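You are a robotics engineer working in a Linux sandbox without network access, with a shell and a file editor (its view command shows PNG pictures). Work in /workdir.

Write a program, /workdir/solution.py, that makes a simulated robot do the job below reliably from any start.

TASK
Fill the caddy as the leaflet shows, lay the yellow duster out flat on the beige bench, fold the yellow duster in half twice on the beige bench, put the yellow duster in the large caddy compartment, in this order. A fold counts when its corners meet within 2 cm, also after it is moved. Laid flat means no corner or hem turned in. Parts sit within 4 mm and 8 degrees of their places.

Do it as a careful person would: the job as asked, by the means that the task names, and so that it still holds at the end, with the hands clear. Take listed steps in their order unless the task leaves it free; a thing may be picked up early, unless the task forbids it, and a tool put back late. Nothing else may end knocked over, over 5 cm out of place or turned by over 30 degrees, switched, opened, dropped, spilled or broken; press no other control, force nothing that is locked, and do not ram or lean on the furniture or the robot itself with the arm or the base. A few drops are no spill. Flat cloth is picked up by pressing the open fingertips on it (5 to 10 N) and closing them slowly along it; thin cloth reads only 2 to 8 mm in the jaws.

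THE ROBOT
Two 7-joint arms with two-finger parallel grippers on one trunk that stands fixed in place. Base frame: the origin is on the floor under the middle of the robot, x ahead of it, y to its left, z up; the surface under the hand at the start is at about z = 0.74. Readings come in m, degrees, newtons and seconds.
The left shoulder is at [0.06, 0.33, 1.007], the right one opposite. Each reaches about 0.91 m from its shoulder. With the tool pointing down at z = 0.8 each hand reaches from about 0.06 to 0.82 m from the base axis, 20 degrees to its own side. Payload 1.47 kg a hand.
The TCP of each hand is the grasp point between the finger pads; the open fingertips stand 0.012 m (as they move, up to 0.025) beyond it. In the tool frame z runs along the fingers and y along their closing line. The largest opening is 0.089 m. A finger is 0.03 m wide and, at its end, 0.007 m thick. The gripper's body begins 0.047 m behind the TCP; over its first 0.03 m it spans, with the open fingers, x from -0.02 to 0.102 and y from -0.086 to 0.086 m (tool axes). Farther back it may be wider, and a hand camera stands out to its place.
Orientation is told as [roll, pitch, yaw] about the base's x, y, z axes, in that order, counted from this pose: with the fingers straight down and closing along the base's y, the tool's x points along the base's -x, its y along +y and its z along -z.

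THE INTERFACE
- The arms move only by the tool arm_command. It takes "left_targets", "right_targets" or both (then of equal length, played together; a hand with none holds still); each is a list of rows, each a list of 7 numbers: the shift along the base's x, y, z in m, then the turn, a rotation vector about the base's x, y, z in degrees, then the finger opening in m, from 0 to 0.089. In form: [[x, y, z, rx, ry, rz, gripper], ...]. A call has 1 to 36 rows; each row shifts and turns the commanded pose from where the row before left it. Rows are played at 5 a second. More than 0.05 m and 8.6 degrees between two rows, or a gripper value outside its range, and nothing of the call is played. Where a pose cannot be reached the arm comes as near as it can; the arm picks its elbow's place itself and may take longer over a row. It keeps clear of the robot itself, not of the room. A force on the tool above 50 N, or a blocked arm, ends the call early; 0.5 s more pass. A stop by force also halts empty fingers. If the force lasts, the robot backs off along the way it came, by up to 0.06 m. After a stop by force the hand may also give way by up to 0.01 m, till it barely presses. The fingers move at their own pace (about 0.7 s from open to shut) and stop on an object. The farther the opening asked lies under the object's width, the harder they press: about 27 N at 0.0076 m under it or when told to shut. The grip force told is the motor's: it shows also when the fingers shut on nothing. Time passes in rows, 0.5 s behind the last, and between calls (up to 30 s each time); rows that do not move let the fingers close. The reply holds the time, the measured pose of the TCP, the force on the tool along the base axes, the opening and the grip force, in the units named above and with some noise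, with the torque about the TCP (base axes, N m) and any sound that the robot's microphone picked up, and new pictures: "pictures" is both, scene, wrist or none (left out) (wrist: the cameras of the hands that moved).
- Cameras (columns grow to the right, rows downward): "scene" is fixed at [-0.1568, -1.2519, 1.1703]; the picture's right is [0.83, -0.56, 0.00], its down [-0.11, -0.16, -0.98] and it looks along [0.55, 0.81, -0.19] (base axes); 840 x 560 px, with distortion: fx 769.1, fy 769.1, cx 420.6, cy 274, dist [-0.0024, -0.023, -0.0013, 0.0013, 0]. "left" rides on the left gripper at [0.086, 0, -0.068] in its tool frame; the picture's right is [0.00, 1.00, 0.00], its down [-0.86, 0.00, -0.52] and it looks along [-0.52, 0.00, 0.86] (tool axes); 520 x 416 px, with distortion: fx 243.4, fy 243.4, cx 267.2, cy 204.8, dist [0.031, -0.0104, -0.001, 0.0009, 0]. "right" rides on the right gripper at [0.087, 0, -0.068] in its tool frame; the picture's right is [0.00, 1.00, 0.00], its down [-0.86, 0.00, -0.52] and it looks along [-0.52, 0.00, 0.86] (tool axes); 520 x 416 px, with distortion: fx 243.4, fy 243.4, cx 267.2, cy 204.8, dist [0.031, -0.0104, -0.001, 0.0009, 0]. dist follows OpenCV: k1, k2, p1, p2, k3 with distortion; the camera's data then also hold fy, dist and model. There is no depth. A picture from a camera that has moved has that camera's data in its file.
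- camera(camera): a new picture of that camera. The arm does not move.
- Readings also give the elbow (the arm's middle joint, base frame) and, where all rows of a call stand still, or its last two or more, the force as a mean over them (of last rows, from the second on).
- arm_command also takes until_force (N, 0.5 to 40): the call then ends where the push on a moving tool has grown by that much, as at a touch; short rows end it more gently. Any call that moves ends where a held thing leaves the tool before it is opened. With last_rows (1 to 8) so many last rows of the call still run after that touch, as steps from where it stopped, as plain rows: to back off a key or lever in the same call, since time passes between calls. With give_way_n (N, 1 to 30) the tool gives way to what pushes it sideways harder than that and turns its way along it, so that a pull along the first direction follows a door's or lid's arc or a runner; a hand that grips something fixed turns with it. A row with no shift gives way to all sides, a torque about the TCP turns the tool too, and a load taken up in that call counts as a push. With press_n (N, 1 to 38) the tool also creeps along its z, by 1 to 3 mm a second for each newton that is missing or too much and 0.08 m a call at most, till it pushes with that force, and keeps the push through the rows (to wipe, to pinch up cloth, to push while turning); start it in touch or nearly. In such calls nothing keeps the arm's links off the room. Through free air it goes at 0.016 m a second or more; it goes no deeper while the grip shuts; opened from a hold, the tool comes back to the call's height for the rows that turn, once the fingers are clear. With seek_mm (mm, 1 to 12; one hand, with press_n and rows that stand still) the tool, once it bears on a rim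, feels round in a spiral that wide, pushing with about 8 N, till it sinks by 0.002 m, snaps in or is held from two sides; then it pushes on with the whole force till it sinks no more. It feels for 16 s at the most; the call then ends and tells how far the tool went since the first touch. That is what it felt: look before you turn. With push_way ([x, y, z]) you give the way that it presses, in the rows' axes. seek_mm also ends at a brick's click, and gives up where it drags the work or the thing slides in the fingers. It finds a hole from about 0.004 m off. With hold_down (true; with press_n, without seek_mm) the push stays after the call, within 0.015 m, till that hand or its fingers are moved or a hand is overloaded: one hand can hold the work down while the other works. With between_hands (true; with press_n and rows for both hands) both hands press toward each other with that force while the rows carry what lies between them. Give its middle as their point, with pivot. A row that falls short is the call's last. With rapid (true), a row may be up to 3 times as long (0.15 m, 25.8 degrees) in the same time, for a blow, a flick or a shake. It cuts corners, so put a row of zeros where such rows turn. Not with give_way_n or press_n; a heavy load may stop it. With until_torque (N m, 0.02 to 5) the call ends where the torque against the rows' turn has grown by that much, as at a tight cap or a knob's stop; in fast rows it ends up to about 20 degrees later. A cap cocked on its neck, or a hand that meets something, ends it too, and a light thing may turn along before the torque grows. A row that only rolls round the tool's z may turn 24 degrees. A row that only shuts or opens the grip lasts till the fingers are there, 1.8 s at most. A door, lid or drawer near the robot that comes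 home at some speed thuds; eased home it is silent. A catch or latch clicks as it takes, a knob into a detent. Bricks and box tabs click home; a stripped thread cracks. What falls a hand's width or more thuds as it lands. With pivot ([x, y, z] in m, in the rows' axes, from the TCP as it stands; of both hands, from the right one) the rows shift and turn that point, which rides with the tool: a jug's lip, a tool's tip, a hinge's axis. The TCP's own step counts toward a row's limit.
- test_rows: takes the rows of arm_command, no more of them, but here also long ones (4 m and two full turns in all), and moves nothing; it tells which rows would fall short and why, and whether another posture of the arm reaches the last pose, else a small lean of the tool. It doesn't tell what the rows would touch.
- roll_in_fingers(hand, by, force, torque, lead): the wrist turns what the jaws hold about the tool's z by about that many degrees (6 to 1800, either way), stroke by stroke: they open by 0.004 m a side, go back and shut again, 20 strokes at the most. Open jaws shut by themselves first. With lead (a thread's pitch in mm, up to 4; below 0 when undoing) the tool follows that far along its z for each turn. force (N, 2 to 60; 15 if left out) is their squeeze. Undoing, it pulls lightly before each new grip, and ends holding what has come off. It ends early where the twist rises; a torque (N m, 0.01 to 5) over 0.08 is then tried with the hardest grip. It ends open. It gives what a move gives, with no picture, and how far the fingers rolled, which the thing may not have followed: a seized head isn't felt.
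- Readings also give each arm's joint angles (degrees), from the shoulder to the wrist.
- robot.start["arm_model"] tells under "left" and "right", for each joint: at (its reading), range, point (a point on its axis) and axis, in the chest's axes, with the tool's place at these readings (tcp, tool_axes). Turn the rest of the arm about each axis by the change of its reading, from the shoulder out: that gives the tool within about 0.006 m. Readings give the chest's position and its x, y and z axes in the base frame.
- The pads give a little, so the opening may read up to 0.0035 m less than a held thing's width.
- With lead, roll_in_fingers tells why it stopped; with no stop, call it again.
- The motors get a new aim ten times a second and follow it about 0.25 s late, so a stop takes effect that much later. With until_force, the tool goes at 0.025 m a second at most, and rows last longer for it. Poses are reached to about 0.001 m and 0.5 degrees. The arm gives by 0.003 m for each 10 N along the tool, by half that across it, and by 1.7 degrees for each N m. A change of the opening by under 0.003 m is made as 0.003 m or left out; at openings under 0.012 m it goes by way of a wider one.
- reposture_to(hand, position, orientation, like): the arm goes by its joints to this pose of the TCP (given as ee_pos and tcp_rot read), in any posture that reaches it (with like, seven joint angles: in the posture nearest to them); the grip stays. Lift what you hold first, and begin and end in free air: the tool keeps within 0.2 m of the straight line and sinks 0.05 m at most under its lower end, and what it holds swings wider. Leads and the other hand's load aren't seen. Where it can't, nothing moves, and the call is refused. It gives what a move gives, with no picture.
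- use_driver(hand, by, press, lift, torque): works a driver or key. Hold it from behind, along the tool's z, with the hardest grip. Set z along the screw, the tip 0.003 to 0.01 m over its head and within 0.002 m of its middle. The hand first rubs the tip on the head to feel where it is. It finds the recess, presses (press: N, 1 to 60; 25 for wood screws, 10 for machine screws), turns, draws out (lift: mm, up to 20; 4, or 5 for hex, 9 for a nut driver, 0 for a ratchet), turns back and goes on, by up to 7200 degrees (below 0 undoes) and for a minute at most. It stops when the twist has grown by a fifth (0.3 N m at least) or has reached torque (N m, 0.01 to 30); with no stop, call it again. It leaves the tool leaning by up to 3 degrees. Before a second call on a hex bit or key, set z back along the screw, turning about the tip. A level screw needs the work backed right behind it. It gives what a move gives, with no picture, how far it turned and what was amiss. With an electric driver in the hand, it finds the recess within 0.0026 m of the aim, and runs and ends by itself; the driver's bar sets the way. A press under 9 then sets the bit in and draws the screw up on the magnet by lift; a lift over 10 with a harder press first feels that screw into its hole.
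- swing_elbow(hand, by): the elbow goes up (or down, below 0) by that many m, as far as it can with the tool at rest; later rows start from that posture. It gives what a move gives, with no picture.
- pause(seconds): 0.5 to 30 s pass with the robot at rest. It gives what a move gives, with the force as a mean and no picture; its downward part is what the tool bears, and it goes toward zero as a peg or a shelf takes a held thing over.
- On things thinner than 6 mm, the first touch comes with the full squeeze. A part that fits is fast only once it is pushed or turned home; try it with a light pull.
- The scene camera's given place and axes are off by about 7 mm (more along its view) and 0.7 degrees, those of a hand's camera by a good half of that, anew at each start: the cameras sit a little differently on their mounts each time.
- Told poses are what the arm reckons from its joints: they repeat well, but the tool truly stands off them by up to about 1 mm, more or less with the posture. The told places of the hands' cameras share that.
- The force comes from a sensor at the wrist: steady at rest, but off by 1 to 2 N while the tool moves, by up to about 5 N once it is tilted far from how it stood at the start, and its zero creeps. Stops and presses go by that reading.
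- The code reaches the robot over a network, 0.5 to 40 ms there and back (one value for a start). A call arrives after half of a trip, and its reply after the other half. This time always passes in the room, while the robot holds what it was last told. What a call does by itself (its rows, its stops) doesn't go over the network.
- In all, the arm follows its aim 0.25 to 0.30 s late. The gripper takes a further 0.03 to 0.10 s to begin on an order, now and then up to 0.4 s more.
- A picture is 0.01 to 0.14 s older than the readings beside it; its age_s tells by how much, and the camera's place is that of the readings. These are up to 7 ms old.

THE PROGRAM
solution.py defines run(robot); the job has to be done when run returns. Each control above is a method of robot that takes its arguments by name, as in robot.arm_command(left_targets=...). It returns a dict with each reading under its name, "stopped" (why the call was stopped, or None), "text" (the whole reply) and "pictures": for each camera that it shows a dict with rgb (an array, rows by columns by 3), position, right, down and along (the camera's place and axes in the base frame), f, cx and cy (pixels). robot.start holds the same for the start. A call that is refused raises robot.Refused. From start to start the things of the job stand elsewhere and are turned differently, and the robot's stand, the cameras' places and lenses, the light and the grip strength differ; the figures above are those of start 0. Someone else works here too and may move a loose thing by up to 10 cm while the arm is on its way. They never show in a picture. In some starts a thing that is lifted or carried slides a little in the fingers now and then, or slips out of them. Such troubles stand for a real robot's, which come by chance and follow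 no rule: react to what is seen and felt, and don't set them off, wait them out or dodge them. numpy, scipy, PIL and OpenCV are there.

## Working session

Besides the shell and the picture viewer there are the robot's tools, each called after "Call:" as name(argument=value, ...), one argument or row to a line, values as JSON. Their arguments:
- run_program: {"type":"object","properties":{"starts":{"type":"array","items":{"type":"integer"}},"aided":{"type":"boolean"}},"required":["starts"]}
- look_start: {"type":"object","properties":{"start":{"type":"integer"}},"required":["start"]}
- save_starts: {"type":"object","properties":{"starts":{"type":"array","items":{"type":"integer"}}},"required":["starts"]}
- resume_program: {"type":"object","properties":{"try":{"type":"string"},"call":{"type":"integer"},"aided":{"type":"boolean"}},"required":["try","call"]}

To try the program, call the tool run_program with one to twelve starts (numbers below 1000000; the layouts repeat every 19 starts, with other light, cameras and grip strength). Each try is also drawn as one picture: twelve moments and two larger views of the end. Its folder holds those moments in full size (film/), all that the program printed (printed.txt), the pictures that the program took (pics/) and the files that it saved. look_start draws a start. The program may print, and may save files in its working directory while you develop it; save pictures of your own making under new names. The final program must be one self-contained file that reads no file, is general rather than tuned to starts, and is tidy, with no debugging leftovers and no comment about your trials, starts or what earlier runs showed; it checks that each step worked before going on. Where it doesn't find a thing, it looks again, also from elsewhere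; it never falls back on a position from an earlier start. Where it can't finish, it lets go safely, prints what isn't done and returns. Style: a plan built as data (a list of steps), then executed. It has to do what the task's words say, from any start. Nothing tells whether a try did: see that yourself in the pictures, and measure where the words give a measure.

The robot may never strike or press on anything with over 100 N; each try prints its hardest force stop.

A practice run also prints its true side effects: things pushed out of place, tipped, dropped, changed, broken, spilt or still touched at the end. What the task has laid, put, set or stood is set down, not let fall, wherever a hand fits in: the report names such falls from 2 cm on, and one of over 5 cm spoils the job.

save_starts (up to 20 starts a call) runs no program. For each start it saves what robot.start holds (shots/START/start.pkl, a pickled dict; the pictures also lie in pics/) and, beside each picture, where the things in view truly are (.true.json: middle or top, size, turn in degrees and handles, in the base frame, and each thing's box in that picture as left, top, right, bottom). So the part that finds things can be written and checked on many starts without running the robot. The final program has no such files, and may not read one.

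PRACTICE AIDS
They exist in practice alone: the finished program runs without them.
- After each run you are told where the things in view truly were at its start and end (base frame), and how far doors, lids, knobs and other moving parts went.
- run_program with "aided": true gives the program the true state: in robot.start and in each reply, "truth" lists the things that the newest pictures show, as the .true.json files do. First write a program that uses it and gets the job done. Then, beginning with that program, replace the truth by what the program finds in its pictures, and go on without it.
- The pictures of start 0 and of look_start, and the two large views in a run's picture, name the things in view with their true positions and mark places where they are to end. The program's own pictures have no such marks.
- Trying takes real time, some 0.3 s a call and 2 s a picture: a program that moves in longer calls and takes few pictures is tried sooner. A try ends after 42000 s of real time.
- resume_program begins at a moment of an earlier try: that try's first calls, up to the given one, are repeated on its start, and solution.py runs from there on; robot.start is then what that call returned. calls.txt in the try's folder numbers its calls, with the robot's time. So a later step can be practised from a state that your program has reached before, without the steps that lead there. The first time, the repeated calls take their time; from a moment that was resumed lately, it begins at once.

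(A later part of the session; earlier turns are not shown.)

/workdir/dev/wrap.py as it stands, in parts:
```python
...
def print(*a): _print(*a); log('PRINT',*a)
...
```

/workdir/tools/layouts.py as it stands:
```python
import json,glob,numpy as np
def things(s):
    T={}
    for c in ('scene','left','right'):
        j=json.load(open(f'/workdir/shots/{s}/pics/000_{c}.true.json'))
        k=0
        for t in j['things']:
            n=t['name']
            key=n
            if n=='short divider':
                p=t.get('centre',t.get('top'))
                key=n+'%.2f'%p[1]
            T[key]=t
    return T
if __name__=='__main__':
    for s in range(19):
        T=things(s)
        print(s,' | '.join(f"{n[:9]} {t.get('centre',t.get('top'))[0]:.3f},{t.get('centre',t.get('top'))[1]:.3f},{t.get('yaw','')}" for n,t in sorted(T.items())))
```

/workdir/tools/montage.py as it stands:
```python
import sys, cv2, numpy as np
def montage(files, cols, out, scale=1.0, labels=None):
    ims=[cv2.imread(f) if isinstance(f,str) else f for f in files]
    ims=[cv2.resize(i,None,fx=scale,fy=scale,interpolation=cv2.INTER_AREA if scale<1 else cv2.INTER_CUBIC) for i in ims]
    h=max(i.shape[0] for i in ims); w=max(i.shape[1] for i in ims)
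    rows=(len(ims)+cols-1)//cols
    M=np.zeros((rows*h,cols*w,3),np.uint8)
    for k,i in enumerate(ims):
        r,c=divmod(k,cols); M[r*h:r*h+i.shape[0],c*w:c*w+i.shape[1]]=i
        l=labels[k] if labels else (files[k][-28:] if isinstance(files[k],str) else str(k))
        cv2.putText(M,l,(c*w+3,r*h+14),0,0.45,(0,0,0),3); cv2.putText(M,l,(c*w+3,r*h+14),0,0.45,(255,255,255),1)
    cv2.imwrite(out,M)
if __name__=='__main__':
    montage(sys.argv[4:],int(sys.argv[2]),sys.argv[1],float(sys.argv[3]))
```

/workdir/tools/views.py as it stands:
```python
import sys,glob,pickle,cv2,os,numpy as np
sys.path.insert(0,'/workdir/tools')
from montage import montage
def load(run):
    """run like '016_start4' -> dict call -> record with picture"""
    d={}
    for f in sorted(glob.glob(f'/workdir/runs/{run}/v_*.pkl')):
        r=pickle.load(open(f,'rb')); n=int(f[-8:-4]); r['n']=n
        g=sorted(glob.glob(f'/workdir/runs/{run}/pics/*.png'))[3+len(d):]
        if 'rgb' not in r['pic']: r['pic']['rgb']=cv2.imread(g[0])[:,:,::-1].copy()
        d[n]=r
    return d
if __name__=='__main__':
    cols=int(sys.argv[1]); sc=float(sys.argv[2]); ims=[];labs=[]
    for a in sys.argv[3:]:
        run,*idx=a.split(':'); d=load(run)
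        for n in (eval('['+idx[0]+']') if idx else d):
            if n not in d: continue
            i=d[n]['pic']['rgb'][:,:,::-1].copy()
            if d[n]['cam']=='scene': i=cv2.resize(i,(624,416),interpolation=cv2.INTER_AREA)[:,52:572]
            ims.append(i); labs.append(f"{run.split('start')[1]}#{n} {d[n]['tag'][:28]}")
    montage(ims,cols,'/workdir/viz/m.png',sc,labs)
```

```bash
cd /workdir && cat src/30_things.py; cat tools/s.sh tools/peeks.py tools/hand.py tools/lib.py
```

```text
# ---------------------------------------------------------------- rigid things

TEAL, PINK, BLUE = vec(-1, 0.8, 0.2), vec(0.5, -1, 0.5), vec(-0.2, -0.8, 1)
BRIGHT = vec(0.5, 0.0, 0.5)
DIVIDER_TOP = CADDY_FLOOR + 0.044


@dataclass(eq=False)
class Shape:
    """How a thing looks and what room it takes, in its own frame: x to its back, z as on the bench."""
    colour: np.ndarray
    outline: np.ndarray
    body: np.ndarray
    top: float
    round: bool = False


def shell(half_x, half_y, top):
    """Points on the walls of an upright box."""
    xs, ys = (np.linspace(-half, half, int(half / 0.005) + 2) for half in (half_x, half_y))
    zs = np.arange(top, BENCH, -0.015)
    return np.concatenate([box(xs, ys[[0, -1]], zs), box(xs[[0, -1]], ys, zs)])


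def divider(length):
    return Shape(BRIGHT, box((-0.0015, 0.0015), (-length / 2, length / 2), [DIVIDER_TOP]),
                 shell(0.0015, length / 2, DIVIDER_TOP), DIVIDER_TOP)


def bottle(colour, outline, *profile):
    heights = np.arange(profile[-1][1], 0, -0.008)
    radii = np.interp(heights, *np.transpose(profile)[::-1])
    return Shape(colour, outline, rings(*zip(radii, heights), count=16), BENCH + profile[-1][1], round=True)


CADDY = Shape(TEAL, box(*np.outer(CADDY_HALF, (-1, 1)), (BENCH, CADDY_RIM)), shell(*CADDY_HALF, CADDY_RIM), CADDY_RIM)
LONG_DIVIDER, SHORT_DIVIDER = divider(0.199), divider(0.097)
SPONGE = Shape(PINK, box((-0.015, 0.008), (-0.042, 0.042), [BENCH + 0.06]), shell(0.015, 0.042, BENCH + 0.06),
               BENCH + 0.06)
CREAM = bottle(PINK, rings((0.014, 0.113), (0.014, 0.133)),
               (0.028, 0.083), (0.014, 0.113), (0.014, 0.134), (0.004, 0.142))
SPRAY = bottle(BLUE, rings((0.023, 0.087), (0.023, 0.098), (0.013, 0.115)),
               (0.023, 0.098), (0.0135, 0.115), (0.0135, 0.134), (0.008, 0.136), (0.008, 0.152))
RACK_PLACES = (Pose(-0.0175, 0, 0), Pose(0.0175, -0.066, 0), Pose(0.0175, 0.066, 0))


def level_map(views, image_of, points):
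    """The mean over the views of an image's values at the points, and how many views show each point."""
    total, count = np.zeros(points.shape[:-1]), np.zeros(points.shape[:-1])
    for view in views:
        pixels = view.project(points)
        shown = view.shows(pixels)
        total += shown * view.sample(image_of(view), pixels)
        count += shown
    return total / np.maximum(count, 1), count


def best_match(evidence, points, inside, reach, halo, yaws):
    """The pose at which a pattern covers most evidence and its halo least, with a score of up to 1."""
    step = points[1, 0, 0] - points[0, 0, 0]
    spots, best = grid((0, 0), (reach + halo,) * 2, step, 0.0), (-1.0, None)
    for yaw in yaws:
        local = Pose(0, 0, yaw).local(spots)
        pattern = inside(local[..., 0], local[..., 1])
        around = ~pattern & (ndimage.distance_transform_edt(~pattern) * step <= halo)
        kernel = pattern / pattern.sum() - 0.7 * around / around.sum()
        score = cv2.filter2D(evidence.astype(np.float32), -1, kernel, borderType=cv2.BORDER_CONSTANT)
        index = np.unravel_index(np.argmax(score), score.shape)
        best = max(best, (float(score[index]), Pose(*points[index][:2], yaw)), key=lambda match: match[0])
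    return best


def search(shape, views, centre, half):
    """The rough pose of a coloured thing: where the views agree on its colour at the height of its widest part."""
    z, step, inside, reach, yaws = {
        CADDY: (CADDY_RIM, 0.004, lambda x, y: (abs(x) < CADDY_HALF[0]) & (abs(y) < CADDY_HALF[1]), 0.19,
                range(-40, 41, 2)),
        SPONGE: (SPONGE.top, 0.002, lambda x, y: (abs(x + 0.0035) < 0.0115) & (abs(y) < 0.042), 0.046,
                 range(-90, 90, 5)),
        CREAM: (BENCH + 0.13, 0.002, lambda x, y: np.hypot(x, y) < 0.014, 0.016, [0]),
        SPRAY: (BENCH + 0.098, 0.002, lambda x, y: np.hypot(x, y) < 0.023, 0.025, [0]),
    }[shape]
    points = grid(centre, half, step, z)
    mean, count = level_map(views, lambda view: view.share(shape.colour), points)
    evidence = (1.5 * mean ** 2 - 0.5) * np.minimum(count / min(len(views), 2), 1)
    score, pose = best_match(evidence, points, inside, reach, 0.012, yaws)
    return pose if score > 0.25 else None


def search_rack(views, centre, half):
    """The rough pose of the rack, by the bright top edges of its three dividers."""
    points = grid(centre, half, 0.0015, DIVIDER_TOP)
    mean, _ = level_map(views, lambda view: np.log(view.smooth @ BRIGHT + 10), points)
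    ridge = np.clip(mean - np.maximum(np.roll(mean, 3, 0), np.roll(mean, -3, 0)), 0, 0.3) / 0.3

    def inside(x, y):
        return np.any([(abs(x - place.x) < 0.0015) & (abs(y - place.y) < length / 2)
                       for place, length in zip(RACK_PLACES, (0.199, 0.097, 0.097))], 0)

    score, pose = best_match(ridge, points, inside, 0.12, 0.005, np.arange(-6, 6.1, 1.0))
    return pose if score > 0.12 else None


def find_edges(view, shape, pose, reach):
    """Along the shape's outline: its points, the nearest edges of its colour, their normals, and the points tried."""
    seen = pose.world(shape.outline) - view.eye
    hull = shape.outline[cv2.convexHull(np.float32(seen[:, :2] / -seen[:, 2:]), returnPoints=False)[:, 0]]
    points, along = [], []
    for start, end in zip(hull, np.roll(hull, -1, 0)):
        count = max(round(norm(end - start) / 0.003), 1)
        points += [start + (end - start) * (k + 0.5) / count for k in range(count)]
        along += [(end - start) / norm(end - start)] * count
    points = np.array(points)
    pixels = view.project(pose.world(points))
    tangents = view.project(pose.world(points + np.array(along) * 0.001)) - pixels
    tangents /= np.linalg.norm(tangents, axis=1, keepdims=True) + 1e-9
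    normals = tangents[:, ::-1] * (-1, 1)
    offsets = np.arange(-reach - 2.5, reach + 2.6, 0.5)
    strips = (pixels[:, None, None] + normals[:, None, None] * offsets[:, None, None]
              + tangents[:, None, None] * np.arange(-1.0, 1.1)[:, None])
    tried = view.shows(strips).all((1, 2))
    colours = view.sample(view.rgb, strips).mean(2)
    drop = -ndimage.gaussian_filter1d(colours @ shape.colour, 1.5, axis=1, order=1)[:, 5:-5]
    index, height = peak(drop)
    found = tried & (height > 0.017 * (colours.mean((1, 2)) + 20)) & (index > 0.5) & (index < drop.shape[1] - 1.5)
    edges = pixels + normals * (offsets[5] + index / 2)[:, None]
    return points[found], edges[found], normals[found], int(tried.sum())


def fit_outline(shape, views, pose, reach=8, slack=None):
    """Refines a pose on the edges in the views and tells which share of the outline bears it out.

    With `slack` (m, degrees) the views' camera mount is refined too, by about that much."""
    start = views[0].mount.copy()
    spread = np.repeat(slack, 3) if slack else np.ones(0)
    state = np.concatenate([[pose.x, pose.y, pose.yaw, 0.0], np.zeros(len(spread))])
    guess, unit = state.copy(), np.concatenate([[0.001, 0.001, 0.5, 0.2], spread])

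    def misses(values):
        mount = start + values[4:] if slack else start
        trial = Pose(*values[:3], pose.lift)
        return np.concatenate([((view.project(trial.world(points), mount) - edges) * normals).sum(1)
                               + values[3] for view, (points, edges, normals, _) in zip(views, found)])

    def cost(values):
        doubt = np.concatenate([[0.02, 0.02, 0.01 if shape.round else 10.0, 0.3], spread])
        return np.concatenate([misses(values) * weights, (values - guess) / doubt])

    for its_reach in (reach, (reach + 2) / 2, 2, 2):
        found = [find_edges(view, shape, Pose(*state[:3], pose.lift), its_reach) for view in views]
        if sum(len(points) for points, *_ in found) < 8:
            return pose, 0.0
        for width in (its_reach, its_reach / 2, its_reach / 4):
            weights = 1 / np.sqrt(1 + (misses(state) / width) ** 2)
            state = least_squares(cost, state, x_scale=unit, max_nfev=6).x
        if slack:
            views[0].mount[:] = start + state[4:]
    return Pose(*state[:3], pose.lift), float((np.abs(misses(state)) < 1.2).sum() / sum(tried for *_, tried in found))


def white_side_back(views, pose):
    """The sponge's pose, turned half round if its white layer lies on the other side of the pink."""
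    turned = pose.then(Pose(-0.007, 0, 180))
    strip = box((0.0105, 0.0125), np.linspace(-0.035, 0.035, 15), [SPONGE.top])
    return max(pose, turned, key=lambda one: level_map(views, lambda view: view.rgb.min(2), one.world(strip))[0].mean())


def label_yaw(shape, views, pose):
    """The bottle's yaw by the side edges of its label, which is at the front, and how well they show."""
    half, colour = (60, -BLUE + vec(0.5, -0.5, 0)) if shape is SPRAY else (53, PINK)
    steps = np.arange(1.0, 25.0, 1.5)
    angles = np.outer((-1, 1), (half,))[:, None] + np.outer((1, -1), steps)[:, None] * vec(1, -1)[:, None]
    out = -np.stack([np.cos(np.radians(angles)), np.sin(np.radians(angles)), 0 * angles], -1)
    radius = 0.023 if shape is SPRAY else (abs(out / (0.023, 0.025, 1)) ** 3.2).sum(-1, keepdims=True) ** (-1 / 3.2)
    surface = (out * radius)[..., None, :] + UP * (BENCH + np.linspace(0.052, 0.074, 6))[:, None]
    yaws = np.arange(-180.0, 180.0)
    turns = turn(np.outer(yaws, UP))
    points, normals = (np.einsum("yij,...j->y...i", turns, own) for own in (surface, out))
    points += pose.centre
    scores, weights = np.zeros(360), np.zeros(360)
    for view in views:
        pixels, sight = view.project(points), view.eye - points[..., 0, :]
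        distance = np.linalg.norm(sight, axis=-1)
        facing = (sight * normals).sum(-1) / distance
        weight = np.clip(facing - 0.15, 0, 0.4) * view.shows(pixels).all(-1) * np.minimum(0.3 / distance, 1)
        weight = weight.min(2) * np.exp(-steps / 10)
        tint = view.sample(view.smooth @ colour / (view.light + 12), pixels).mean(-1)
        scores += ((tint[:, :, 0] - tint[:, :, 1]) * weight).sum((1, 2))
        weights += weight.sum((1, 2))
    best = int(np.argmax(scores))
    return yaws[best], scores[best]
#!/bin/bash
# s.sh RUN pattern : filtered logs
for f in /workdir/runs/$1_*/log.txt; do echo "== $(basename $(dirname $f))"; grep -E "$2" $f | sed 's/j\[[^]]*\]//' | cut -c1-${3:-170}; done
# peeks.py cols RUN[:k,k] ... : crops of the scene pictures round the duster
exec(open('/workdir/tools/lib.py').read())
ims=[];labs=[]
for run in sys.argv[2:]:
    run,*idx=run.split(':')
    rs=[r for r in load(run).values() if r['cam']=='scene']
    for k,r in enumerate(rs):
        if idx and k not in eval('['+idx[0]+']'): continue
        p=r['pic']; t=[t for t in r['truth'] or [] if t['name']=='yellow duster']
        if not t: continue
        v=View(p,np.zeros(6),[]); c=np.mean(t[0]['own_corners'],0); c[2]=(c[2]+t[0]['top_z'])/2
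        cx,cy=v.project(c); im=p['rgb'][:,:,::-1]
        x0,y0=min(max(int(cx)-120,0),600),min(max(int(cy)-85,0),410)
        ims.append(cv2.resize(im[y0:y0+150,x0:x0+240],None,fx=2.2,fy=2.2,interpolation=cv2.INTER_CUBIC)); labs.append(f"{run.split('start')[1]}#{r['n']} k{k}")
montage(ims,int(sys.argv[1]),'/workdir/viz/m.png',1.0,labs)
# hand.py cols RUN[:k,k] : middle crops of the hand pictures
exec(open('/workdir/tools/lib.py').read())
ims=[];labs=[]
for run in sys.argv[2:]:
    run,*idx=run.split(':')
    rs=[r for r in load(run).values() if r['cam']!='scene']
    for k,r in enumerate(rs):
        if idx and k not in eval('['+idx[0]+']'): continue
        ims.append(u8(r['pic']['rgb'][90:340,107:427],1.15)); labs.append(f"{run[:3]}#{r['n']} k{k} w{r['reading'].get(r['cam']+'_grip_width')}")
montage(ims,int(sys.argv[1]),'/workdir/viz/m.png',1.0,labs)
import glob,sys,pickle,json
for _f in sorted(glob.glob('/workdir/src/*.py')): exec(compile(open(_f).read(),_f,'exec'))
sys.path.insert(0,'/workdir/tools')
from montage import montage
from views import load
from layouts import things as layout
np.set_printoptions(precision=4,suppress=True,linewidth=180)
def u8(rgb,gain=1.0): return np.clip(np.asarray(rgb)[...,::-1]*gain,0,255).astype(np.uint8).copy()
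def show(ims,cols=3,scale=1.0,labs=None): montage(ims,cols,'/workdir/viz/m.png',scale,labs or [str(i) for i in range(len(ims))])
def mk(r,m):
    h=r['cam']; rd=r['reading']; ro,pi,ya=rd[h+'_tcp_rot']
    return View(r['pic'],m,[f@tool(ya,pi,ro).T+np.array(rd[h+'_ee_pos']) for f in finger_parts(rd[h+'_grip_width'])])
def err(p,t): return f"({(p.x-t['centre'][0])*1000:.1f},{(p.y-t['centre'][1])*1000:.1f},{wrap(p.yaw-t['yaw']-90):.1f})" if p else None
def tp(t): return Pose(*t['centre'][:2],t['yaw']+90)
def history(run,names=None):
    """prints the changes of the true poses over a run"""
    last={}
    for n,r in load(run).items():
        k=0
        for t in r['truth'] or []:
            nm=t['name']
            if nm=='short divider': nm+=str(k); k+=1
            if 'centre' not in t or nm in('yellow duster',) or (names and nm not in names): continue
            v=(t['centre'],t.get('yaw'),t.get('tilt'))
            if last.get(nm)!=v: print(n,r['tag'][:24],nm,*v)
            last[nm]=v
```

```bash
cd /workdir && ls runs | tr '\n' ' '; ls runs/033*/ | head -30; cat runs/039_start1/log.txt | cut -c1-220
```

```text
002_start1 003_start1 004_start1 005_start1 006_start1 007_start1 008_start1 009_start1 010_start1 011_start1 012_start1 013_start1 014_start1 015_start1 016_start12 016_start16 016_start4 016_start8 017_start8 018_start0 018_start1 018_start14 018_start16 018_start6 018_start8 019_start1 019_start8 020_start1 021_start1 021_start8 022_start13 022_start16 022_start2 022_start5 022_start7 022_start8 023_start13 023_start16 023_start17 023_start2 023_start23 023_start30 023_start7 023_start8 024_start1 024_start11 024_start15 024_start3 024_start5 024_start7 025_start1 025_start13 025_start19 025_start5 025_start7 025_start9 026_start1 026_start11 026_start13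 026_start15 026_start3 026_start5 027_start1 028_start1 029_start1 030_start1 031_start1 032_start1 033_start1 034_start1 035_start1 036_start1 037_start1 038_start1 039_start1 calls.txt
film
film.png
log.txt
pics
printed.txt
solution.py
v_0008.pkl
v_0010.pkl
v_0012.pkl
v_0014.pkl
v_0017.pkl
v_0020.pkl
v_0028.pkl
v_0030.pkl
v_0032.pkl
v_0034.pkl
v_0037.pkl
v_0040.pkl
  #1 200s/2 rise<slide l:[ 0.3348 -0.0975 0.9487] [ 0.2  0.1 179.8] F[ 0.2 -0.2 0.1] T[ 0.03 0.02 -0.01] w0.0888 j[52, 8, 5, 110, -1, 62, 58]
  #2 201s/3 travel<slide l:[ 0.3625 -0.099  0.8798] [ 0.1  0.1 179.8] F[ 0.3 -0.2 0.1] T[ 0.01 0.03 -0.02] w0.0888 j[51, 16, 4, 112, -2, 52, 56]
  #3 202s/3 grip<slide l:[ 0.3624 -0.0988 0.8795] [ 0.2  0.1 179.8] F[ 0. -0.1 -0.1] T[ 0.01 -0.01 -0.01] w0.0888 j[51, 16, 4, 112, -2, 52, 56]
  #4 204s/4 slide l:[ 0.3633 -0.0995 0.7641] [ 0.1  0.1 179.8] F[ 0. -0.2 0.2] T[ 0.02 -0.01 -0.01] w0.0888 j[54, 28, 1, 116, -1, 36, 55]
  #5 205s/8 slide l:[ 0.363 -0.0986 0.7561] [ 0.1  0.1 179.8] F[-0.2 -0.1 0.1] T[ 0.  -0.04 -0.01] w0.0888 j[54, 29, 1, 116, -1, 35, 55]
  #6 209s/21 slide l:[ 0.3523 -0.0505 0.754 ] [ 0.  0. 89.9] F[ 0.1 -0.4 2.8] T[ 0.02 -0.02 0.03] w0.0888 j[33, 24, 19, 126, -15, 32, -27]
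AT [ 0.3523 -0.0505  0.754 ] [ 0.1 -0.4  2.8]
  #7 210s/23 slide l:[ 0.3522 -0.0499 0.8327] [ 0. 0. 90.] F[0.6 0.3 0.4] T[-0.03 0.05 -0.02] w0.0888 j[30, 14, 24, 125, -8, 42, -32]
  #8 212s/24 rise l:[ 0.3518 -0.0502 0.9488] [ 0. 0. 90.] F[ 0.1 -0.1 0.2] T[ 0.03 -0.01 0. ] w0.0888 j[28, 3, 25, 117, -2, 60, -36]
  #9 camera scene peek
PEEK turned open 0.51 top 0.757 gaps [302, 15, 294, 10, 302, 294] [[149, 34, 2], [-146, -30, -7], [-145, -31, -22], [143, 26, 0]]
AT [ 0.1865 -0.0095  0.7265] [0.478 0.051 0.742]
  #10 214s/26 travel<take l:[ 0.2007 -0.0504 0.8424] [-44.9  0.1 90. ] F[-0.3 -0.3 -0.1] T[ 0.05 -0.06 0.02] w0.0888 j[81, 4, 8, 142, -62, 54, 46]
  #11 216s/27 grip<take l:[ 0.2009 -0.0504 0.8424] [-44.9  0.1 90. ] F[-0.3 -0.3 -0.3] T[ 0.05 -0.07 0.02] w0.07 j[81, 4, 8, 142, -62, 54, 46]
  #12 camera left take
  #13 217s/29 take l:[ 0.2008 -0.0505 0.7743] [-45.  0.  90.1] F[-0.7 -0.1 -0.2] T[ 0.02 -0.1 -0.02] w0.07 j[87, 16, 1, 140, -70, 49, 58] left hand out of reach, approached as far as the arm can: row 4 (row 4: the arm wo
  #14 camera left take
  #15 218s/32 take l:[ 0.2009 -0.0501 0.773 ] [-45.  0. 90.] F[-0.5 -0.5 -0.4] T[ 0.07 -0.1  0.04] w0.0547 j[87, 16, 1, 140, -70, 49, 58] left hand out of reach, approached as far as the arm can: row 1 (row 1: the arm wo
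  #16 camera left take
PINCH 0.0547 0.1 [-0.5 -0.5 -0.4]
  #17 camera scene peek
PEEK taken open 0.51 top 0.757 gaps [302, 15, 294, 10, 301, 295] [[148, 34, 2], [-147, -30, -8], [-145, -30, -23], [142, 27, 0]]
  #18 222s/38  l:[ 0.3277 -0.0199 0.8688] [-12.5  0.2 89.9] F[-0.3 -0.4 0.1] T[ 0.05 -0.05 0. ] w0.0 j[69, -2, -13, 138, -18, 37, -21]
  #19 camera left 
  #20 camera scene peek
PEEK mid open 0.51 top 0.757 gaps [300, 12, 291, 10, 299, 293] [[147, 34, 2], [-146, -31, -11], [-144, -30, -23], [141, 26, 0]]
  #21 226s/42  l:[0.448 0.0101 0.7782] [20.  0.1 89.8] F[ 0.3 -0.1 0. ] T[-0.01 0.03 -0.01] w0.0 j[47, 34, -14, 102, 21, 64, -69]
  #22 camera left 
  #23 camera scene peek
PEEK laid open 0.51 top 0.757 gaps [300, 12, 291, 10, 299, 293] [[147, 34, 2], [-146, -31, -11], [-144, -30, -23], [141, 26, 0]]
PINCH 0.0
  #24 228s/45 grip l:[0.4479 0.0101 0.7781] [20.  0.1 89.8] F[ 0.5 -0.3 -0.2] T[ 0.03 0.06 -0.02] w0.03 j[47, 34, -14, 102, 21, 64, -69]
  #25 camera left 
  #26 230s/47  l:[0.4781 0.0109 0.8581] [19.9 0.1 89.8] F[ 0.1 -0.2 -0.3] T[ 0.  0.02 -0.03] w0.03 j[44, 31, -15, 92, 18, 76, -67]
  #27 232s/48 rise<see l:[0.4777 0.0104 0.9499] [19.9 0.1 89.8] F[ 0.2 -0.3 0. ] T[ 0.02 0.03 -0.02] w0.03 j[46, 26, -17, 84, 17, 88, -64]
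  #28 232s/48 travel<park<see r:[ 0.3898 -0.53  1.0569] [ 0.  0.1 179.9] F[ 0.4 -0.1 -0.2] T[ 0.01 0.07 -0.01] w0.0888 j[-29, -18, -2, 121, -1, 77, -30]
  #29 236s/51 travel<look_from<see l:[ 0.2912 -0.05  1.0375] [  0.  30.9 -180. ] F[-0.2 -0.2 -0.1] T[ 0.03 -0.05 0. ] w0.03 j[66, -15, 5, 127, -32, 61, 85]
  #30 237s/51 wait<look_from<see l:[ 0.2914 -0.0501 1.0375] [ -0.1  30.9 -180. ] F[-0.4 -0.4 0. ] T[ 0.06 -0.06 0.02] w0.03 j[66, -15, 5, 127, -32, 61, 85]
  #31 camera left look_from<see
  #32 240s/54 travel<look_from<see l:[ 0.3677 -0.1434 1.0727] [ 0.1 0. 90.1] F[-0.1 0. -0.1] T[-0.01 -0.03 -0.01] w0.03 j[56, 18, 1, 76, 0, 86, -33]
  #33 241s/55 wait<look_from<see l:[ 0.3676 -0.1433 1.0727] [ 0.1 0. 90.2] F[ 0.1 -0.3 0.2] T[ 0.04 0.01 -0.01] w0.03 j[56, 18, 1, 76, 0, 86, -33]
  #34 camera left look_from<see
  #35 244s/57 travel<look_from<see l:[0.4523 0.0209 1.0718] [  0.1  0. -144.7] F[-0.2 -0.6 0.1] T[ 0.09 -0.06 -0.02] w0.03 j[44, 4, -6, 95, 0, 81, 73]
  #36 244s/58 wait<look_from<see l:[0.4528 0.0206 1.0726] [  0.2  0. -144.8] F[ 0. -0.2 0.1] T[ 0.03 -0.01 -0.01] w0.03 j[44, 4, -6, 95, 0, 81, 73]
  #37 camera left look_from<see
  #38 250s/61 travel<look_from<see l:[0.2731 0.0049 1.0729] [ -0.1  0.2 -24.9] F[ 0.2 -0.3 0.2] T[ 0.05 0.01 -0.02] w0.03 j[56, -17, 0, 117, 0, 80, -148]
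  #39 250s/62 wait<look_from<see l:[0.2732 0.0048 1.0729] [ -0.1  0.2 -24.8] F[ 0. -0.4 -0.3] T[ 0.06 -0.02 -0.02] w0.03 j[56, -17, 0, 117, 0, 80, -148]
  #40 camera left look_from<see
SEE 0.465 True 0.0075 [303. 140. 283. 144.] [ 9. 13. 10.  7.] open 0.51 top 0.757 gaps [300, 12, 291, 10, 299, 293] at [0.334 0.021] z [2, -11, -23, 0]
  #41 camera scene peek
PEEK free open 0.51 top 0.757 gaps [300, 12, 291, 10, 299, 293] [[147, 34, 2], [-146, -31, -11], [-144, -30, -23], [141, 26, 0]]
```

```bash
cd /workdir && for r in 028 029 030 031 032 033 034 035 036 037; do echo "=== $r"; awk '/self.centre = np.mean\(\[pinch.point for pinch in end.values/{f=1;next} /^ARM *=/{f=0} f' runs/${r}_start1/solution.py | cut -c1-200 | grep -v '^\s*$' | head -24; grep -E "PINCH|PEEK" runs/${r}_start1/log.txt | cut -c1-110 | head -8; done 2>&1 | head -250
```

```text
=== 028
def tsheet():
    return np.array(TRUTH['yellow duster']['own_corners'])
def drag(end,d,L):
    return [{h:p.moved(UP*z-d*b) for h,p in end.items()} for b,z in [(L+0.111,L+0.014),(L+0.051,L-0.011),(L,L-0.027),(L-0.039,L-0.049),(0.019,0.022),(0,0.005)]]
def run(robot):
    H=Hands(robot); S=Scene(H); F=Folder(H,S)
    S.obstacles=lambda skip=None:np.array([[5.,5,5]])
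    C=tsheet(); c=C.mean(0)
    P={LEFT:Pinch(vec(c[0]+0.132,c[1],BENCH),180),RIGHT:Pinch(vec(c[0]+0.018,c[1],BENCH),0)}
    end={h:p.moved(vec(-0.04,0.12,0)) for h,p in P.items()}
    F.pinch(P,FOLD_PINCH)
    lay=drag(end,heading(90),0.139)
    paths=F.aims(swing(P,lay[0],4)+lay[1:])
    H.move({h:p[:4] for h,p in paths.items()},step=0.02); peek(H,'hang')
    H.move({h:p[4:6] for h,p in paths.items()},step=0.015); peek(H,'mid')
    H.move({h:p[6:] for h,p in paths.items()},step=0.015); peek(H,'laid')
    F.release(HANDS,0.02); peek(H,'free')
    H.move({h:[Aim(H.aim[h].place+vec(s*0.05,0,0.12))] for h,s in zip(HANDS,(1,-1))})
    H.park(RIGHT); peek(H,'free')
    F.centre=np.mean([p.point for p in end.values()],0)-0.06*heading(90); F.see(); peek(H,'end')
PINCH [0.0052, 0.006] [array([ 1.6, -1.4, -0.9]), array([2. , 1. , 0.6])]
=== 029
def tsheet():
    return np.array(TRUTH['yellow duster']['own_corners'])
def drag(end,d,L):
    return [{h:p.moved(UP*z-d*b) for h,p in end.items()} for b,z in [(L+0.111,L+0.014),(L+0.051,L-0.011),(L,L-0.027),(L-0.039,L-0.049),(0.019,0.022),(0,0.005)]]
def run(robot):
    H=Hands(robot); S=Scene(H); F=Folder(H,S)
    S.obstacles=lambda skip=None:np.array([[5.,5,5]])
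    C=tsheet(); c=C.mean(0)
    P={LEFT:Pinch(vec(c[0]+0.132,c[1],BENCH),180),RIGHT:Pinch(vec(c[0]+0.018,c[1],BENCH),0)}
    end={h:p.moved(vec(-0.02,0.22,0)) for h,p in P.items()}
    F.pinch(P,FOLD_PINCH)
    lay=drag(end,heading(90),0.139)
    paths=F.aims(swing(P,lay[0],4)+lay[1:])
    H.move({h:p[:4] for h,p in paths.items()},step=0.02); peek(H,'hang')
    H.move({h:p[4:6] for h,p in paths.items()},step=0.015); peek(H,'mid')
    H.move({h:p[6:] for h,p in paths.items()},step=0.015); peek(H,'laid')
    F.release(HANDS,0.02); peek(H,'free')
    H.move({h:[Aim(H.aim[h].place+vec(s*0.05,0,0.12))] for h,s in zip(HANDS,(1,-1))})
    H.park(RIGHT); peek(H,'free')
    F.centre=np.mean([p.point for p in end.values()],0)-0.06*heading(90); F.see(); peek(H,'end')
PINCH [0.0043, 0.006] [array([ 0.6, -1.5, -1. ]), array([1.9, 1. , 0.7])]
PEEK hang open 0.09 top 0.907 gaps [52, 24, 39, 33, 54, 52] [[-13, 27, 19], [-8, -25, 18], [7, -20, 0], [13, 1
PEEK mid open 0.1 top 0.906 gaps [49, 24, 40, 38, 60, 45] [[-16, 28, 18], [-9, -20, 16], [9, -24, 0], [16, 15,
PEEK laid open 0.25 top 0.774 gaps [32, 24, 32, 54, 54, 36] [[-24, 23, 0], [-8, -4, 8], [6, -22, 0], [26, 3, 0
PEEK free open 0.28 top 0.774 gaps [32, 24, 32, 53, 54, 35] [[-25, 22, 0], [-8, -4, 8], [7, -22, 0], [26, 4, 0
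PEEK free open 0.28 top 0.774 gaps [32, 24, 32, 53, 54, 35] [[-25, 22, 0], [-8, -4, 8], [7, -22, 0], [26, 4, 0
PEEK end open 0.28 top 0.774 gaps [32, 24, 32, 53, 54, 35] [[-25, 22, 0], [-8, -4, 8], [7, -22, 0], [26, 4, 0]
=== 030
PRESS,INSET,OPENING=14,0.018,0.05
def tsheet():
    return np.array(TRUTH['yellow duster']['own_corners'])
def drag(end,d,L):
    return [{h:p.moved(UP*z-d*b) for h,p in end.items()} for b,z in [(L+0.111,L+0.014),(L+0.051,L-0.011),(L,L-0.027),(L-0.039,L-0.049),(0.019,0.022),(0,0.005)]]
def xpinch(F,pinches,opening,press,rows=3):
        hands = F.hands
        low = {hand: Aim(at(pinch.point, BENCH + 0.0065 + tip_length(opening)), tool(pinch.yaw))
               for hand, pinch in pinches.items()}
        middle = np.mean([pinch.point for pinch in pinches.values()], 0)
        for hand, pinch in pinches.items():
            apart = level(pinch.point - middle) * max(0.12 - norm(pinch.point - middle), 0)
            standby = F.fingertips(hand, pinch.moved(apart + UP * (CLEAR - BENCH - 0.02)))
            hands.rise(hand)
            hands.travel(hand, standby.place, standby.axes)
        hands.move({hand: [Aim(aim.place + UP * 0.07, aim.axes, opening), aim] for hand, aim in low.items()}, step=0.03)
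        hands.move({hand: [Aim()] * 4 for hand in pinches}, press_n=press)
        log('PRESS',[(round((hands.place(h)[2]-tip_length(opening)-BENCH)*1000,1),hands.force(h)) for h in pinches])
        hands.move({hand: [Aim()] * 2 + [Aim(opening=0.0)] * rows for hand in pinches}, press_n=press)
        log('PINCH',[hands.width(h) for h in pinches],[np.round((hands.place(h)-low[h].place)*1000,1) for h in pinches])
def run(robot):
    H=Hands(robot); S=Scene(H); F=Folder(H,S)
    S.obstacles=lambda skip=None:np.array([[5.,5,5]])
    C=tsheet(); c=C.mean(0)
PINCH [0.0043, 0.0032] [array([ 1.9, -2.8, -3. ]), array([ 3.7,  2.5, -1.7])]
PEEK pinched open 0.45 top 0.764 gaps [258, 8, 263, 8, 264, 257] [[3, 131, 2], [-7, -127, 5], [-8, -133, 0], [
PEEK hang open 0.1 top 0.902 gaps [42, 42, 79, 46, 74, 71] [[-22, 21, 12], [-17, -21, 13], [19, -40, 0], [20, 
PINCH [0.0043, 0.0028]
PEEK free open 0.18 top 0.846 gaps [78, 42, 106, 40, 105, 95] [[-26, 38, 0], [-12, -39, 0], [28, -52, 0], [11,
PEEK free open 0.18 top 0.846 gaps [78, 42, 106, 40, 105, 95] [[-26, 38, 0], [-12, -39, 0], [28, -52, 0], [11,
=== 031
PRESS,INSET,OPENING=7,0.008,0.05
def tsheet():
    return np.array(TRUTH['yellow duster']['own_corners'])
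def drag(end,d,L):
    return [{h:p.moved(UP*z-d*b) for h,p in end.items()} for b,z in [(L+0.111,L+0.014),(L+0.051,L-0.011),(L,L-0.027),(L-0.039,L-0.049),(0.019,0.022),(0,0.005)]]
def xpinch(F,pinches,opening,press,rows=3):
        hands = F.hands
        low = {hand: Aim(at(pinch.point, BENCH + 0.0065 + tip_length(opening)), tool(pinch.yaw))
               for hand, pinch in pinches.items()}
        middle = np.mean([pinch.point for pinch in pinches.values()], 0)
        for hand, pinch in pinches.items():
            apart = level(pinch.point - middle) * max(0.12 - norm(pinch.point - middle), 0)
            standby = F.fingertips(hand, pinch.moved(apart + UP * (CLEAR - BENCH - 0.02)))
            hands.rise(hand)
            hands.travel(hand, standby.place, standby.axes)
        hands.move({hand: [Aim(aim.place + UP * 0.07, aim.axes, opening), aim] for hand, aim in low.items()}, step=0.03)
        hands.move({hand: [Aim()] * 4 for hand in pinches}, press_n=press)
        log('PRESS',[(round((hands.place(h)[2]-tip_length(opening)-BENCH)*1000,1),hands.force(h)) for h in pinches])
        hands.move({hand: [Aim()] * 2 + [Aim(opening=0.0)] * rows for hand in pinches}, press_n=press)
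        log('PINCH',[hands.width(h) for h in pinches],[np.round((hands.place(h)-low[h].place)*1000,1) for h in pinches])
def run(robot):
    H=Hands(robot); S=Scene(H); F=Folder(H,S)
    S.obstacles=lambda skip=None:np.array([[5.,5,5]])
    C=tsheet(); c=C.mean(0)
PINCH [0.0028, 0.0041] [array([ 0.6, -2.3, -3. ]), array([ 2. ,  1.3, -1.6])]
PEEK pinched open 0.45 top 0.762 gaps [259, 9, 266, 6, 266, 259] [[2, 131, 2], [-4, -128, 6], [-6, -135, 0], [
PEEK hang open 0.15 top 0.907 gaps [35, 28, 114, 109, 55, 121] [[-31, 16, 13], [-31, -19, 15], [-13, -34, 0], 
PINCH [0.0028, 0.0028]
PEEK free open 0.23 top 0.857 gaps [29, 35, 114, 97, 63, 105] [[-26, 21, 0], [-28, -8, 0], [-19, -42, 0], [72,
PEEK free open 0.23 top 0.857 gaps [29, 35, 114, 97, 63, 105] [[-26, 21, 0], [-28, -8, 0], [-19, -42, 0], [72,
=== 032
PRESS,INSET,OPENING,ROWS=7,0.018,0.08,10
def tsheet():
    return np.array(TRUTH['yellow duster']['own_corners'])
def drag(end,d,L):
    return [{h:p.moved(UP*z-d*b) for h,p in end.items()} for b,z in [(L+0.111,L+0.014),(L+0.051,L-0.011),(L,L-0.027),(L-0.039,L-0.049),(0.019,0.022),(0,0.005)]]
def xpinch(F,pinches,opening,press,rows=3):
        hands = F.hands
        low = {hand: Aim(at(pinch.point, BENCH + 0.0065 + tip_length(opening)), tool(pinch.yaw))
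               for hand, pinch in pinches.items()}
        middle = np.mean([pinch.point for pinch in pinches.values()], 0)
        for hand, pinch in pinches.items():
            apart = level(pinch.point - middle) * max(0.12 - norm(pinch.point - middle), 0)
            standby = F.fingertips(hand, pinch.moved(apart + UP * (CLEAR - BENCH - 0.02)))
            hands.rise(hand)
            hands.travel(hand, standby.place, standby.axes)
        hands.move({hand: [Aim(aim.place + UP * 0.07, aim.axes, opening), aim] for hand, aim in low.items()}, step=0.03)
        hands.move({hand: [Aim()] * 4 for hand in pinches}, press_n=press)
        hands.move({hand: [Aim()] * 3 + [Aim(opening=float(o)) for o in np.linspace(opening,0,ROWS+1)[1:]] + [Aim()]*2 for hand in pinches}, press_n=press)
        log('PINCH',[hands.width(h) for h in pinches],[np.round((hands.place(h)-low[h].place)*1000,1) for h in pinches])
def run(robot):
    H=Hands(robot); S=Scene(H); F=Folder(H,S)
    S.obstacles=lambda skip=None:np.array([[5.,5,5]])
    C=tsheet(); c=C.mean(0)
    P={LEFT:Pinch(vec(c[0]+0.132,c[1],BENCH),180),RIGHT:Pinch(vec(c[0]+INSET,c[1],BENCH),0)}
PINCH [0.0112, 0.0076] [array([ 0.6, -1.9,  4.4]), array([2.1, 1.5, 5.9])]
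PEEK pinched open 0.4 top 0.778 gaps [226, 12, 229, 9, 236, 219] [[1, 117, 2], [-3, -109, 7], [-4, -119, 0], [
PEEK hang open 0.11 top 0.909 gaps [53, 49, 66, 25, 91, 31] [[-13, 39, 19], [-9, -14, 22], [25, -41, 0], [-4, 
PINCH [0.0104, 0.0041]
PEEK free open 0.18 top 0.842 gaps [94, 46, 67, 57, 122, 38] [[-5, 67, 0], [-15, -26, 0], [23, -52, 0], [-3, 1
=== 033
def tsheet():
    return np.array(TRUTH['yellow duster']['own_corners'])
def watch(H,h,p,opening,steps,press=7):
    H.rise(h); H.travel(h,at(p.point,0.9),tool(p.yaw))
    H.go(h,Aim(at(p.point,0.82),None,opening),Aim(at(p.point,BENCH+0.0075+tip_length(opening))),step=0.03)
    H.move({h:[Aim()]*4},press_n=press)
    for o in steps:
        H.move({h:[Aim(opening=o)]*3},press_n=press); H.look(h); log('W',o,H.width(h),H.squeeze(h),H.force(h),round((H.place(h)[2]-tip_length(H.width(h))-BENCH)*1000,1))
    for dz in (0.012,0.025):
        H.shift(h,UP*dz,step=0.01); H.wait([h],1); H.look(h); log('W up',H.width(h))
def run(robot):
    H=Hands(robot); S=Scene(H); F=Folder(H,S)
    C=tsheet(); c=C.mean(0); H.park(LEFT)
    watch(H,RIGHT,Pinch(vec(c[0]+0.012,c[1]-0.06,BENCH),0),0.05,(0.035,0.02,0.01,0.0))
    H.shift(RIGHT,-UP*0.034); F.release([RIGHT],0.05)
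    watch(H,RIGHT,Pinch(vec(c[0]+0.012,c[1]+0.06,BENCH),0),0.08,(0.055,0.03,0.012,0.0))
    H.shift(RIGHT,-UP*0.034); F.release([RIGHT],0.05)
=== 034
def tsheet():
    return np.array(TRUTH['yellow duster']['own_corners'])
def kite(tip,phi,d,side=1):
    """tool aim with the kite's diagonal phi from vertical, laid along heading d"""
    u=heading(d)*math.sin(math.radians(phi))+UP*math.cos(math.radians(phi))
    e=(side*left_of(heading(d))-u)/math.sqrt(2)
    R=tool(bearing(-e),-math.degrees(math.asin(-e[2])))
    return Aim(tip-R[:,2]*tip_length(0),R)
def run(robot):
    H=Hands(robot); S=Scene(H); F=Folder(H,S)
    S.obstacles=lambda skip=None:np.array([[5.,5,5]])
    C=tsheet(); c=C.mean(0); H.park(RIGHT)
    p=Pinch(vec(c[0]+0.135,c[1],BENCH),0)
    F.pinch({LEFT:p},0.05); peek(H,'pinched')
    L=0.186; end=vec(0.5,0.15,BENCH)
    top=end+vec(0,-L-0.11,L+0.025); R=kite(top,0,90).axes
    H.go(LEFT,Aim(H.aim[LEFT].place+vec(-0.01,0,0.08)),Aim(*[getattr(kite(top,0,90),k) for k in('place','axes')]),step=0.02,spin=5); H.wait([LEFT],3); peek(H,'hang')
    H.go(LEFT,*[kite(end+vec(0,-b,z),phi,90) for b,z,phi in [(L+0.05,L-0.015,5),(L,L-0.035,15),(L-0.06,L-0.07,30)]],step=0.015,spin=5); peek(H,'mid')
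    H.go(LEFT,*[kite(end+vec(0,-b,z),phi,90) for b,z,phi in [(0.03,0.035,70),(0,0.01,90)]],step=0.015,spin=5); peek(H,'laid')
    F.release([LEFT],0.02); F.centre=end-vec(0,0.08,0); F.see(); peek(H,'free')
PINCH [0.0043] [array([ 1.8, -1.1, -0.9])]
PEEK pinched open 0.47 top 0.76 gaps [297, 7, 294, 9, 302, 289] [[2, 152, 2], [-2, -145, 5], [-4, -150, 0], [5
PEEK hang open 0.13 top 0.966 gaps [40, 20, 45, 38, 27, 58] [[-5, 17, 17], [-19, -19, 19], [-8, -8, 8], [31, 1
PEEK mid open 0.19 top 0.875 gaps [50, 16, 64, 22, 50, 67] [[2, 22, 0], [-19, -23, 2], [-4, -28, 0], [22, 30, 
PEEK laid open 0.25 top 0.768 gaps [12, 14, 57, 54, 16, 63] [[-13, -2, 0], [-16, -12, 5], [-3, -15, 0], [30, 3
PEEK free open 0.26 top 0.775 gaps [12, 13, 58, 55, 17, 65] [[-13, -2, 0], [-16, -13, 5], [-4, -16, 0], [32, 3
=== 035
def tsheet():
    return np.array(TRUTH['yellow duster']['own_corners'])
def kite(tip,phi,d,side=1):
    """tool aim with the kite's diagonal phi from vertical, laid along heading d"""
    u=heading(d)*math.sin(math.radians(phi))+UP*math.cos(math.radians(phi))
    e=(side*left_of(heading(d))-u)/math.sqrt(2)
    R=tool(bearing(-e),-math.degrees(math.asin(-e[2])))
    return Aim(tip-R[:,2]*tip_length(0),R)
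def run(robot):
    H=Hands(robot); S=Scene(H); F=Folder(H,S)
    S.obstacles=lambda skip=None:np.array([[5.,5,5]])
    C=tsheet(); c=C.mean(0); H.park(RIGHT)
    p=Pinch(vec(c[0]+0.135,c[1],BENCH),0)
    F.pinch({LEFT:p},0.05); peek(H,'pinched')
    L=0.203; end=vec(0.48,0.2,BENCH)
    top=end+vec(0,-L-0.17,L+0.012)
    H.go(LEFT,Aim(H.aim[LEFT].place+vec(-0.01,0,0.08)),step=0.02)
    for k in range(4):
        if k: H.go(LEFT,*[kite(end+vec(0,-b,z),phi,90) for b,z,phi in [(0.03,0.06,60),(0.15,0.19,10)]],step=0.02,spin=6)
        H.go(LEFT,kite(top,0,90),step=0.02,spin=5); H.wait([LEFT],3); peek(H,'hang')
        if k in(0,2):
            H.travel(RIGHT,vec(0.5,-0.42,0.93),tool(90,-25)); H.wait([RIGHT],1); H.look(RIGHT)
        H.go(LEFT,*[kite(end+vec(0,-b,z),phi,90) for b,z,phi in [(L+0.1,L-0.012,3),(L+0.04,L-0.035,10),(L-0.03,L-0.065,25)]],step=0.015,spin=5); peek(H,'mid')
        H.go(LEFT,*[kite(end+vec(0,-b,z),phi,90) for b,z,phi in [(0.04,0.035,70),(0,0.01,90)]],step=0.015,spin=5); peek(H,'laid')
PINCH [0.0048] [array([ 1.9, -1.7, -0.9])]
PEEK pinched open 0.47 top 0.76 gaps [297, 7, 295, 8, 302, 290] [[2, 152, 2], [-2, -146, 5], [-3, -150, 0], [4
PEEK hang open 0.14 top 0.975 gaps [38, 31, 38, 39, 19, 62] [[-7, 14, 26], [-23, -20, 29], [-1, -2, 17], [31, 
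PEEK mid open 0.18 top 0.898 gaps [61, 28, 52, 37, 55, 73] [[-3, 31, 0], [-29, -24, 4], [-1, -24, 0], [31, 17,
PEEK laid open 0.27 top 0.768 gaps [17, 25, 52, 58, 23, 72] [[-16, 2, 0], [-23, -13, 5], [2, -13, 0], [37, 26,
PEEK hang open 0.14 top 0.975 gaps [43, 32, 58, 53, 36, 82] [[-13, 15, 24], [-27, -24, 29], [2, -17, 18], [38,
PEEK mid open 0.16 top 0.898 gaps [25, 29, 70, 73, 38, 88] [[-22, 7, 0], [-26, -18, 3], [3, -22, 0], [46, 33, 
PEEK laid open 0.26 top 0.768 gaps [13, 31, 59, 76, 32, 82] [[-24, -4, 0], [-23, -16, 5], [7, -13, 0], [41, 34
=== 036
def tsheet():
    return np.array(TRUTH['yellow duster']['own_corners'])
def tipaim(tip,R,opening=None): return Aim(tip-R[:,2]*tip_length(0),R,opening)
def run(robot):
    H=Hands(robot); S=Scene(H); F=Folder(H,S)
    S.obstacles=lambda skip=None:np.array([[5.,5,5]])
    C=tsheet(); c=C.mean(0); H.park(RIGHT)
    p=vec(c[0]+0.133,c[1],BENCH); q=vec(c[0]+0.022,c[1],BENCH); RL,RR=tool(180),tool(0,-25)
    F.pinch({LEFT:Pinch(p,180)},0.05)
    a=tipaim(q+vec(-0.045,0,0.15),RR); H.travel(RIGHT,a.place,a.axes); H.grip([RIGHT],0.07); H.look(RIGHT)
    for h in (0.025,0.045):
        H.go(LEFT,tipaim(p+UP*h,RL),Aim(),step=0.01); H.look(RIGHT)
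    peek(H,'tent')
    H.go(RIGHT,tipaim(q+vec(-0.01,0,0.06),RR),tipaim(q+UP*0.014,RR),Aim(),step=0.02); H.look(RIGHT)
    H.grip([RIGHT],0.0,6); H.look(RIGHT); log('PINCH',H.width(LEFT),H.width(RIGHT),H.squeeze(RIGHT)); peek(H,'grip')
    L=0.139; d=heading(90); end=vec(-0.02,0.24,0)
    def both(offs,**k): return H.move({LEFT:[tipaim(p+o,RL) for o in offs],RIGHT:[tipaim(q+o-UP*min(0.031,o[2]-0.012),RR) for o in offs]},**k)
    cur=[(L+0.111,L+0.014),(L+0.051,L-0.011),(L,L-0.027),(L-0.039,L-0.049),(0.03,0.04),(0,0.02)]
    offs=[end-d*b+UP*z for b,z in cur]
    both([UP*0.1,offs[0],offs[0]],step=0.02); peek(H,'hang'); H.look(RIGHT); log('PINCH',H.width(LEFT),H.width(RIGHT))
    both(offs[1:],step=0.015); peek(H,'laid')
    F.release(HANDS,0.03)
    H.move({h:[Aim(H.aim[h].place+vec(s*0.05,0,0.1))] for h,s in zip(HANDS,(1,-1))})
    F.centre=(p+q)/2+end-0.06*d; F.see(); peek(H,'free')
PINCH [0.0048] [array([ 2. , -1.3, -0.9])]
PEEK tent open 0.44 top 0.804 gaps [283, 7, 281, 8, 288, 276] [[0, 145, 2], [0, -138, 5], [-2, -144, 0], [2, 1
PINCH 0.0024 0.0032 2.5
PEEK grip open 0.41 top 0.804 gaps [261, 13, 267, 7, 272, 256] [[-5, 134, 2], [4, -126, 6], [4, -138, 0], [-2,
PEEK hang open 0.13 top 0.912 gaps [65, 41, 103, 39, 100, 80] [[-21, 37, 0], [-12, -27, 2], [17, -56, 0], [17,
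```

```bash
cd /workdir && python - <<'E'
exec(open('tools/lib.py').read())
T=layout(1)
for t in (T.values() if isinstance(T,dict) else T):
    print({k:v for k,v in t.items() if k not in('box','own_corners')})
E
grep -E "PEEK|SEE" runs/027_start1/log.txt | tail -3 | cut -c1-200
```

```text
{'name': 'caddy', 'centre': [0.52, 0.41, 0.765], 'size': [0.306, 0.206, 0.05], 'yaw': -90.0, 'tilt': 0, 'foot_top_z': [0.74, 0.79]}
{'name': 'long divider', 'centre': [0.344, 0.41, 0.765], 'size': [0.199, 0.003, 0.044], 'yaw': -90.0, 'tilt': 0, 'foot_top_z': [0.743, 0.787]}
{'name': 'short divider', 'centre': [0.379, 0.476, 0.765], 'size': [0.097, 0.003, 0.044], 'yaw': -90.0, 'tilt': 1, 'foot_top_z': [0.743, 0.787]}
{'name': 'short divider', 'centre': [0.379, 0.344, 0.765], 'size': [0.097, 0.003, 0.044], 'yaw': -90.0, 'tilt': 1, 'foot_top_z': [0.743, 0.787]}
{'name': 'glass spray bottle', 'centre': [0.267, 0.348, 0.816], 'size': [0.046, 0.046, 0.152], 'yaw': -33.0, 'tilt': 0, 'foot_top_z': [0.74, 0.892]}
{'name': 'cream cleaner bottle', 'centre': [0.355, 0.6, 0.811], 'size': [0.05, 0.046, 0.142], 'yaw': -24.0, 'tilt': 0, 'foot_top_z': [0.74, 0.882]}
{'name': 'pink sponge', 'centre': [0.293, 0.475, 0.77], 'size': [0.084, 0.03, 0.06], 'yaw': -78.0, 'tilt': 0, 'foot_top_z': [0.74, 0.8]}
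{'name': 'yellow duster', 'centre': [0.482, -0.068, 0.754], 'corners': [[0.347, -0.067, 0.741], [0.425, -0.22, 0.741], [0.602, -0.037, 0.76], [0.517, 0.028, 0.757]], 'top_z': 0.792, 'lies_open': 0.4}
{'name': 'beige bench', 'top': [0.53, -0.28, 0.74], 'size': [1.91, 0.6], 'yaw': -90.0}
{'name': 'large caddy compartment', 'top': [0.52, 0.464, 0.743], 'size': [0.19, 0.196], 'yaw': -90.0}
{'name': 'leaflet', 'centre': [0.734, 0.41, 0.873], 'size': [0.42, 0.193, 0.265], 'yaw': -90.0, 'tilt': 0, 'foot_top_z': [0.74, 1.005]}
PEEK mid open 0.3 top 0.856 gaps [302, 8, 301, 12, 308, 295] [[-3, 154, 2], [-2, -148, 5], [0, -154, 0], [6, 147, 0]]
PEEK laid1 open 0.48 top 0.763 gaps [306, 8, 303, 10, 311, 298] [[-3, 156, 2], [-1, -150, 6], [-1, -155, 0], [4, 148, 0]]
PEEK free open 0.51 top 0.757 gaps [302, 8, 300, 9, 307, 295] [[-2, 154, 2], [-1, -148, 6], [-1, -153, 0], [4, 147, 0]]
```

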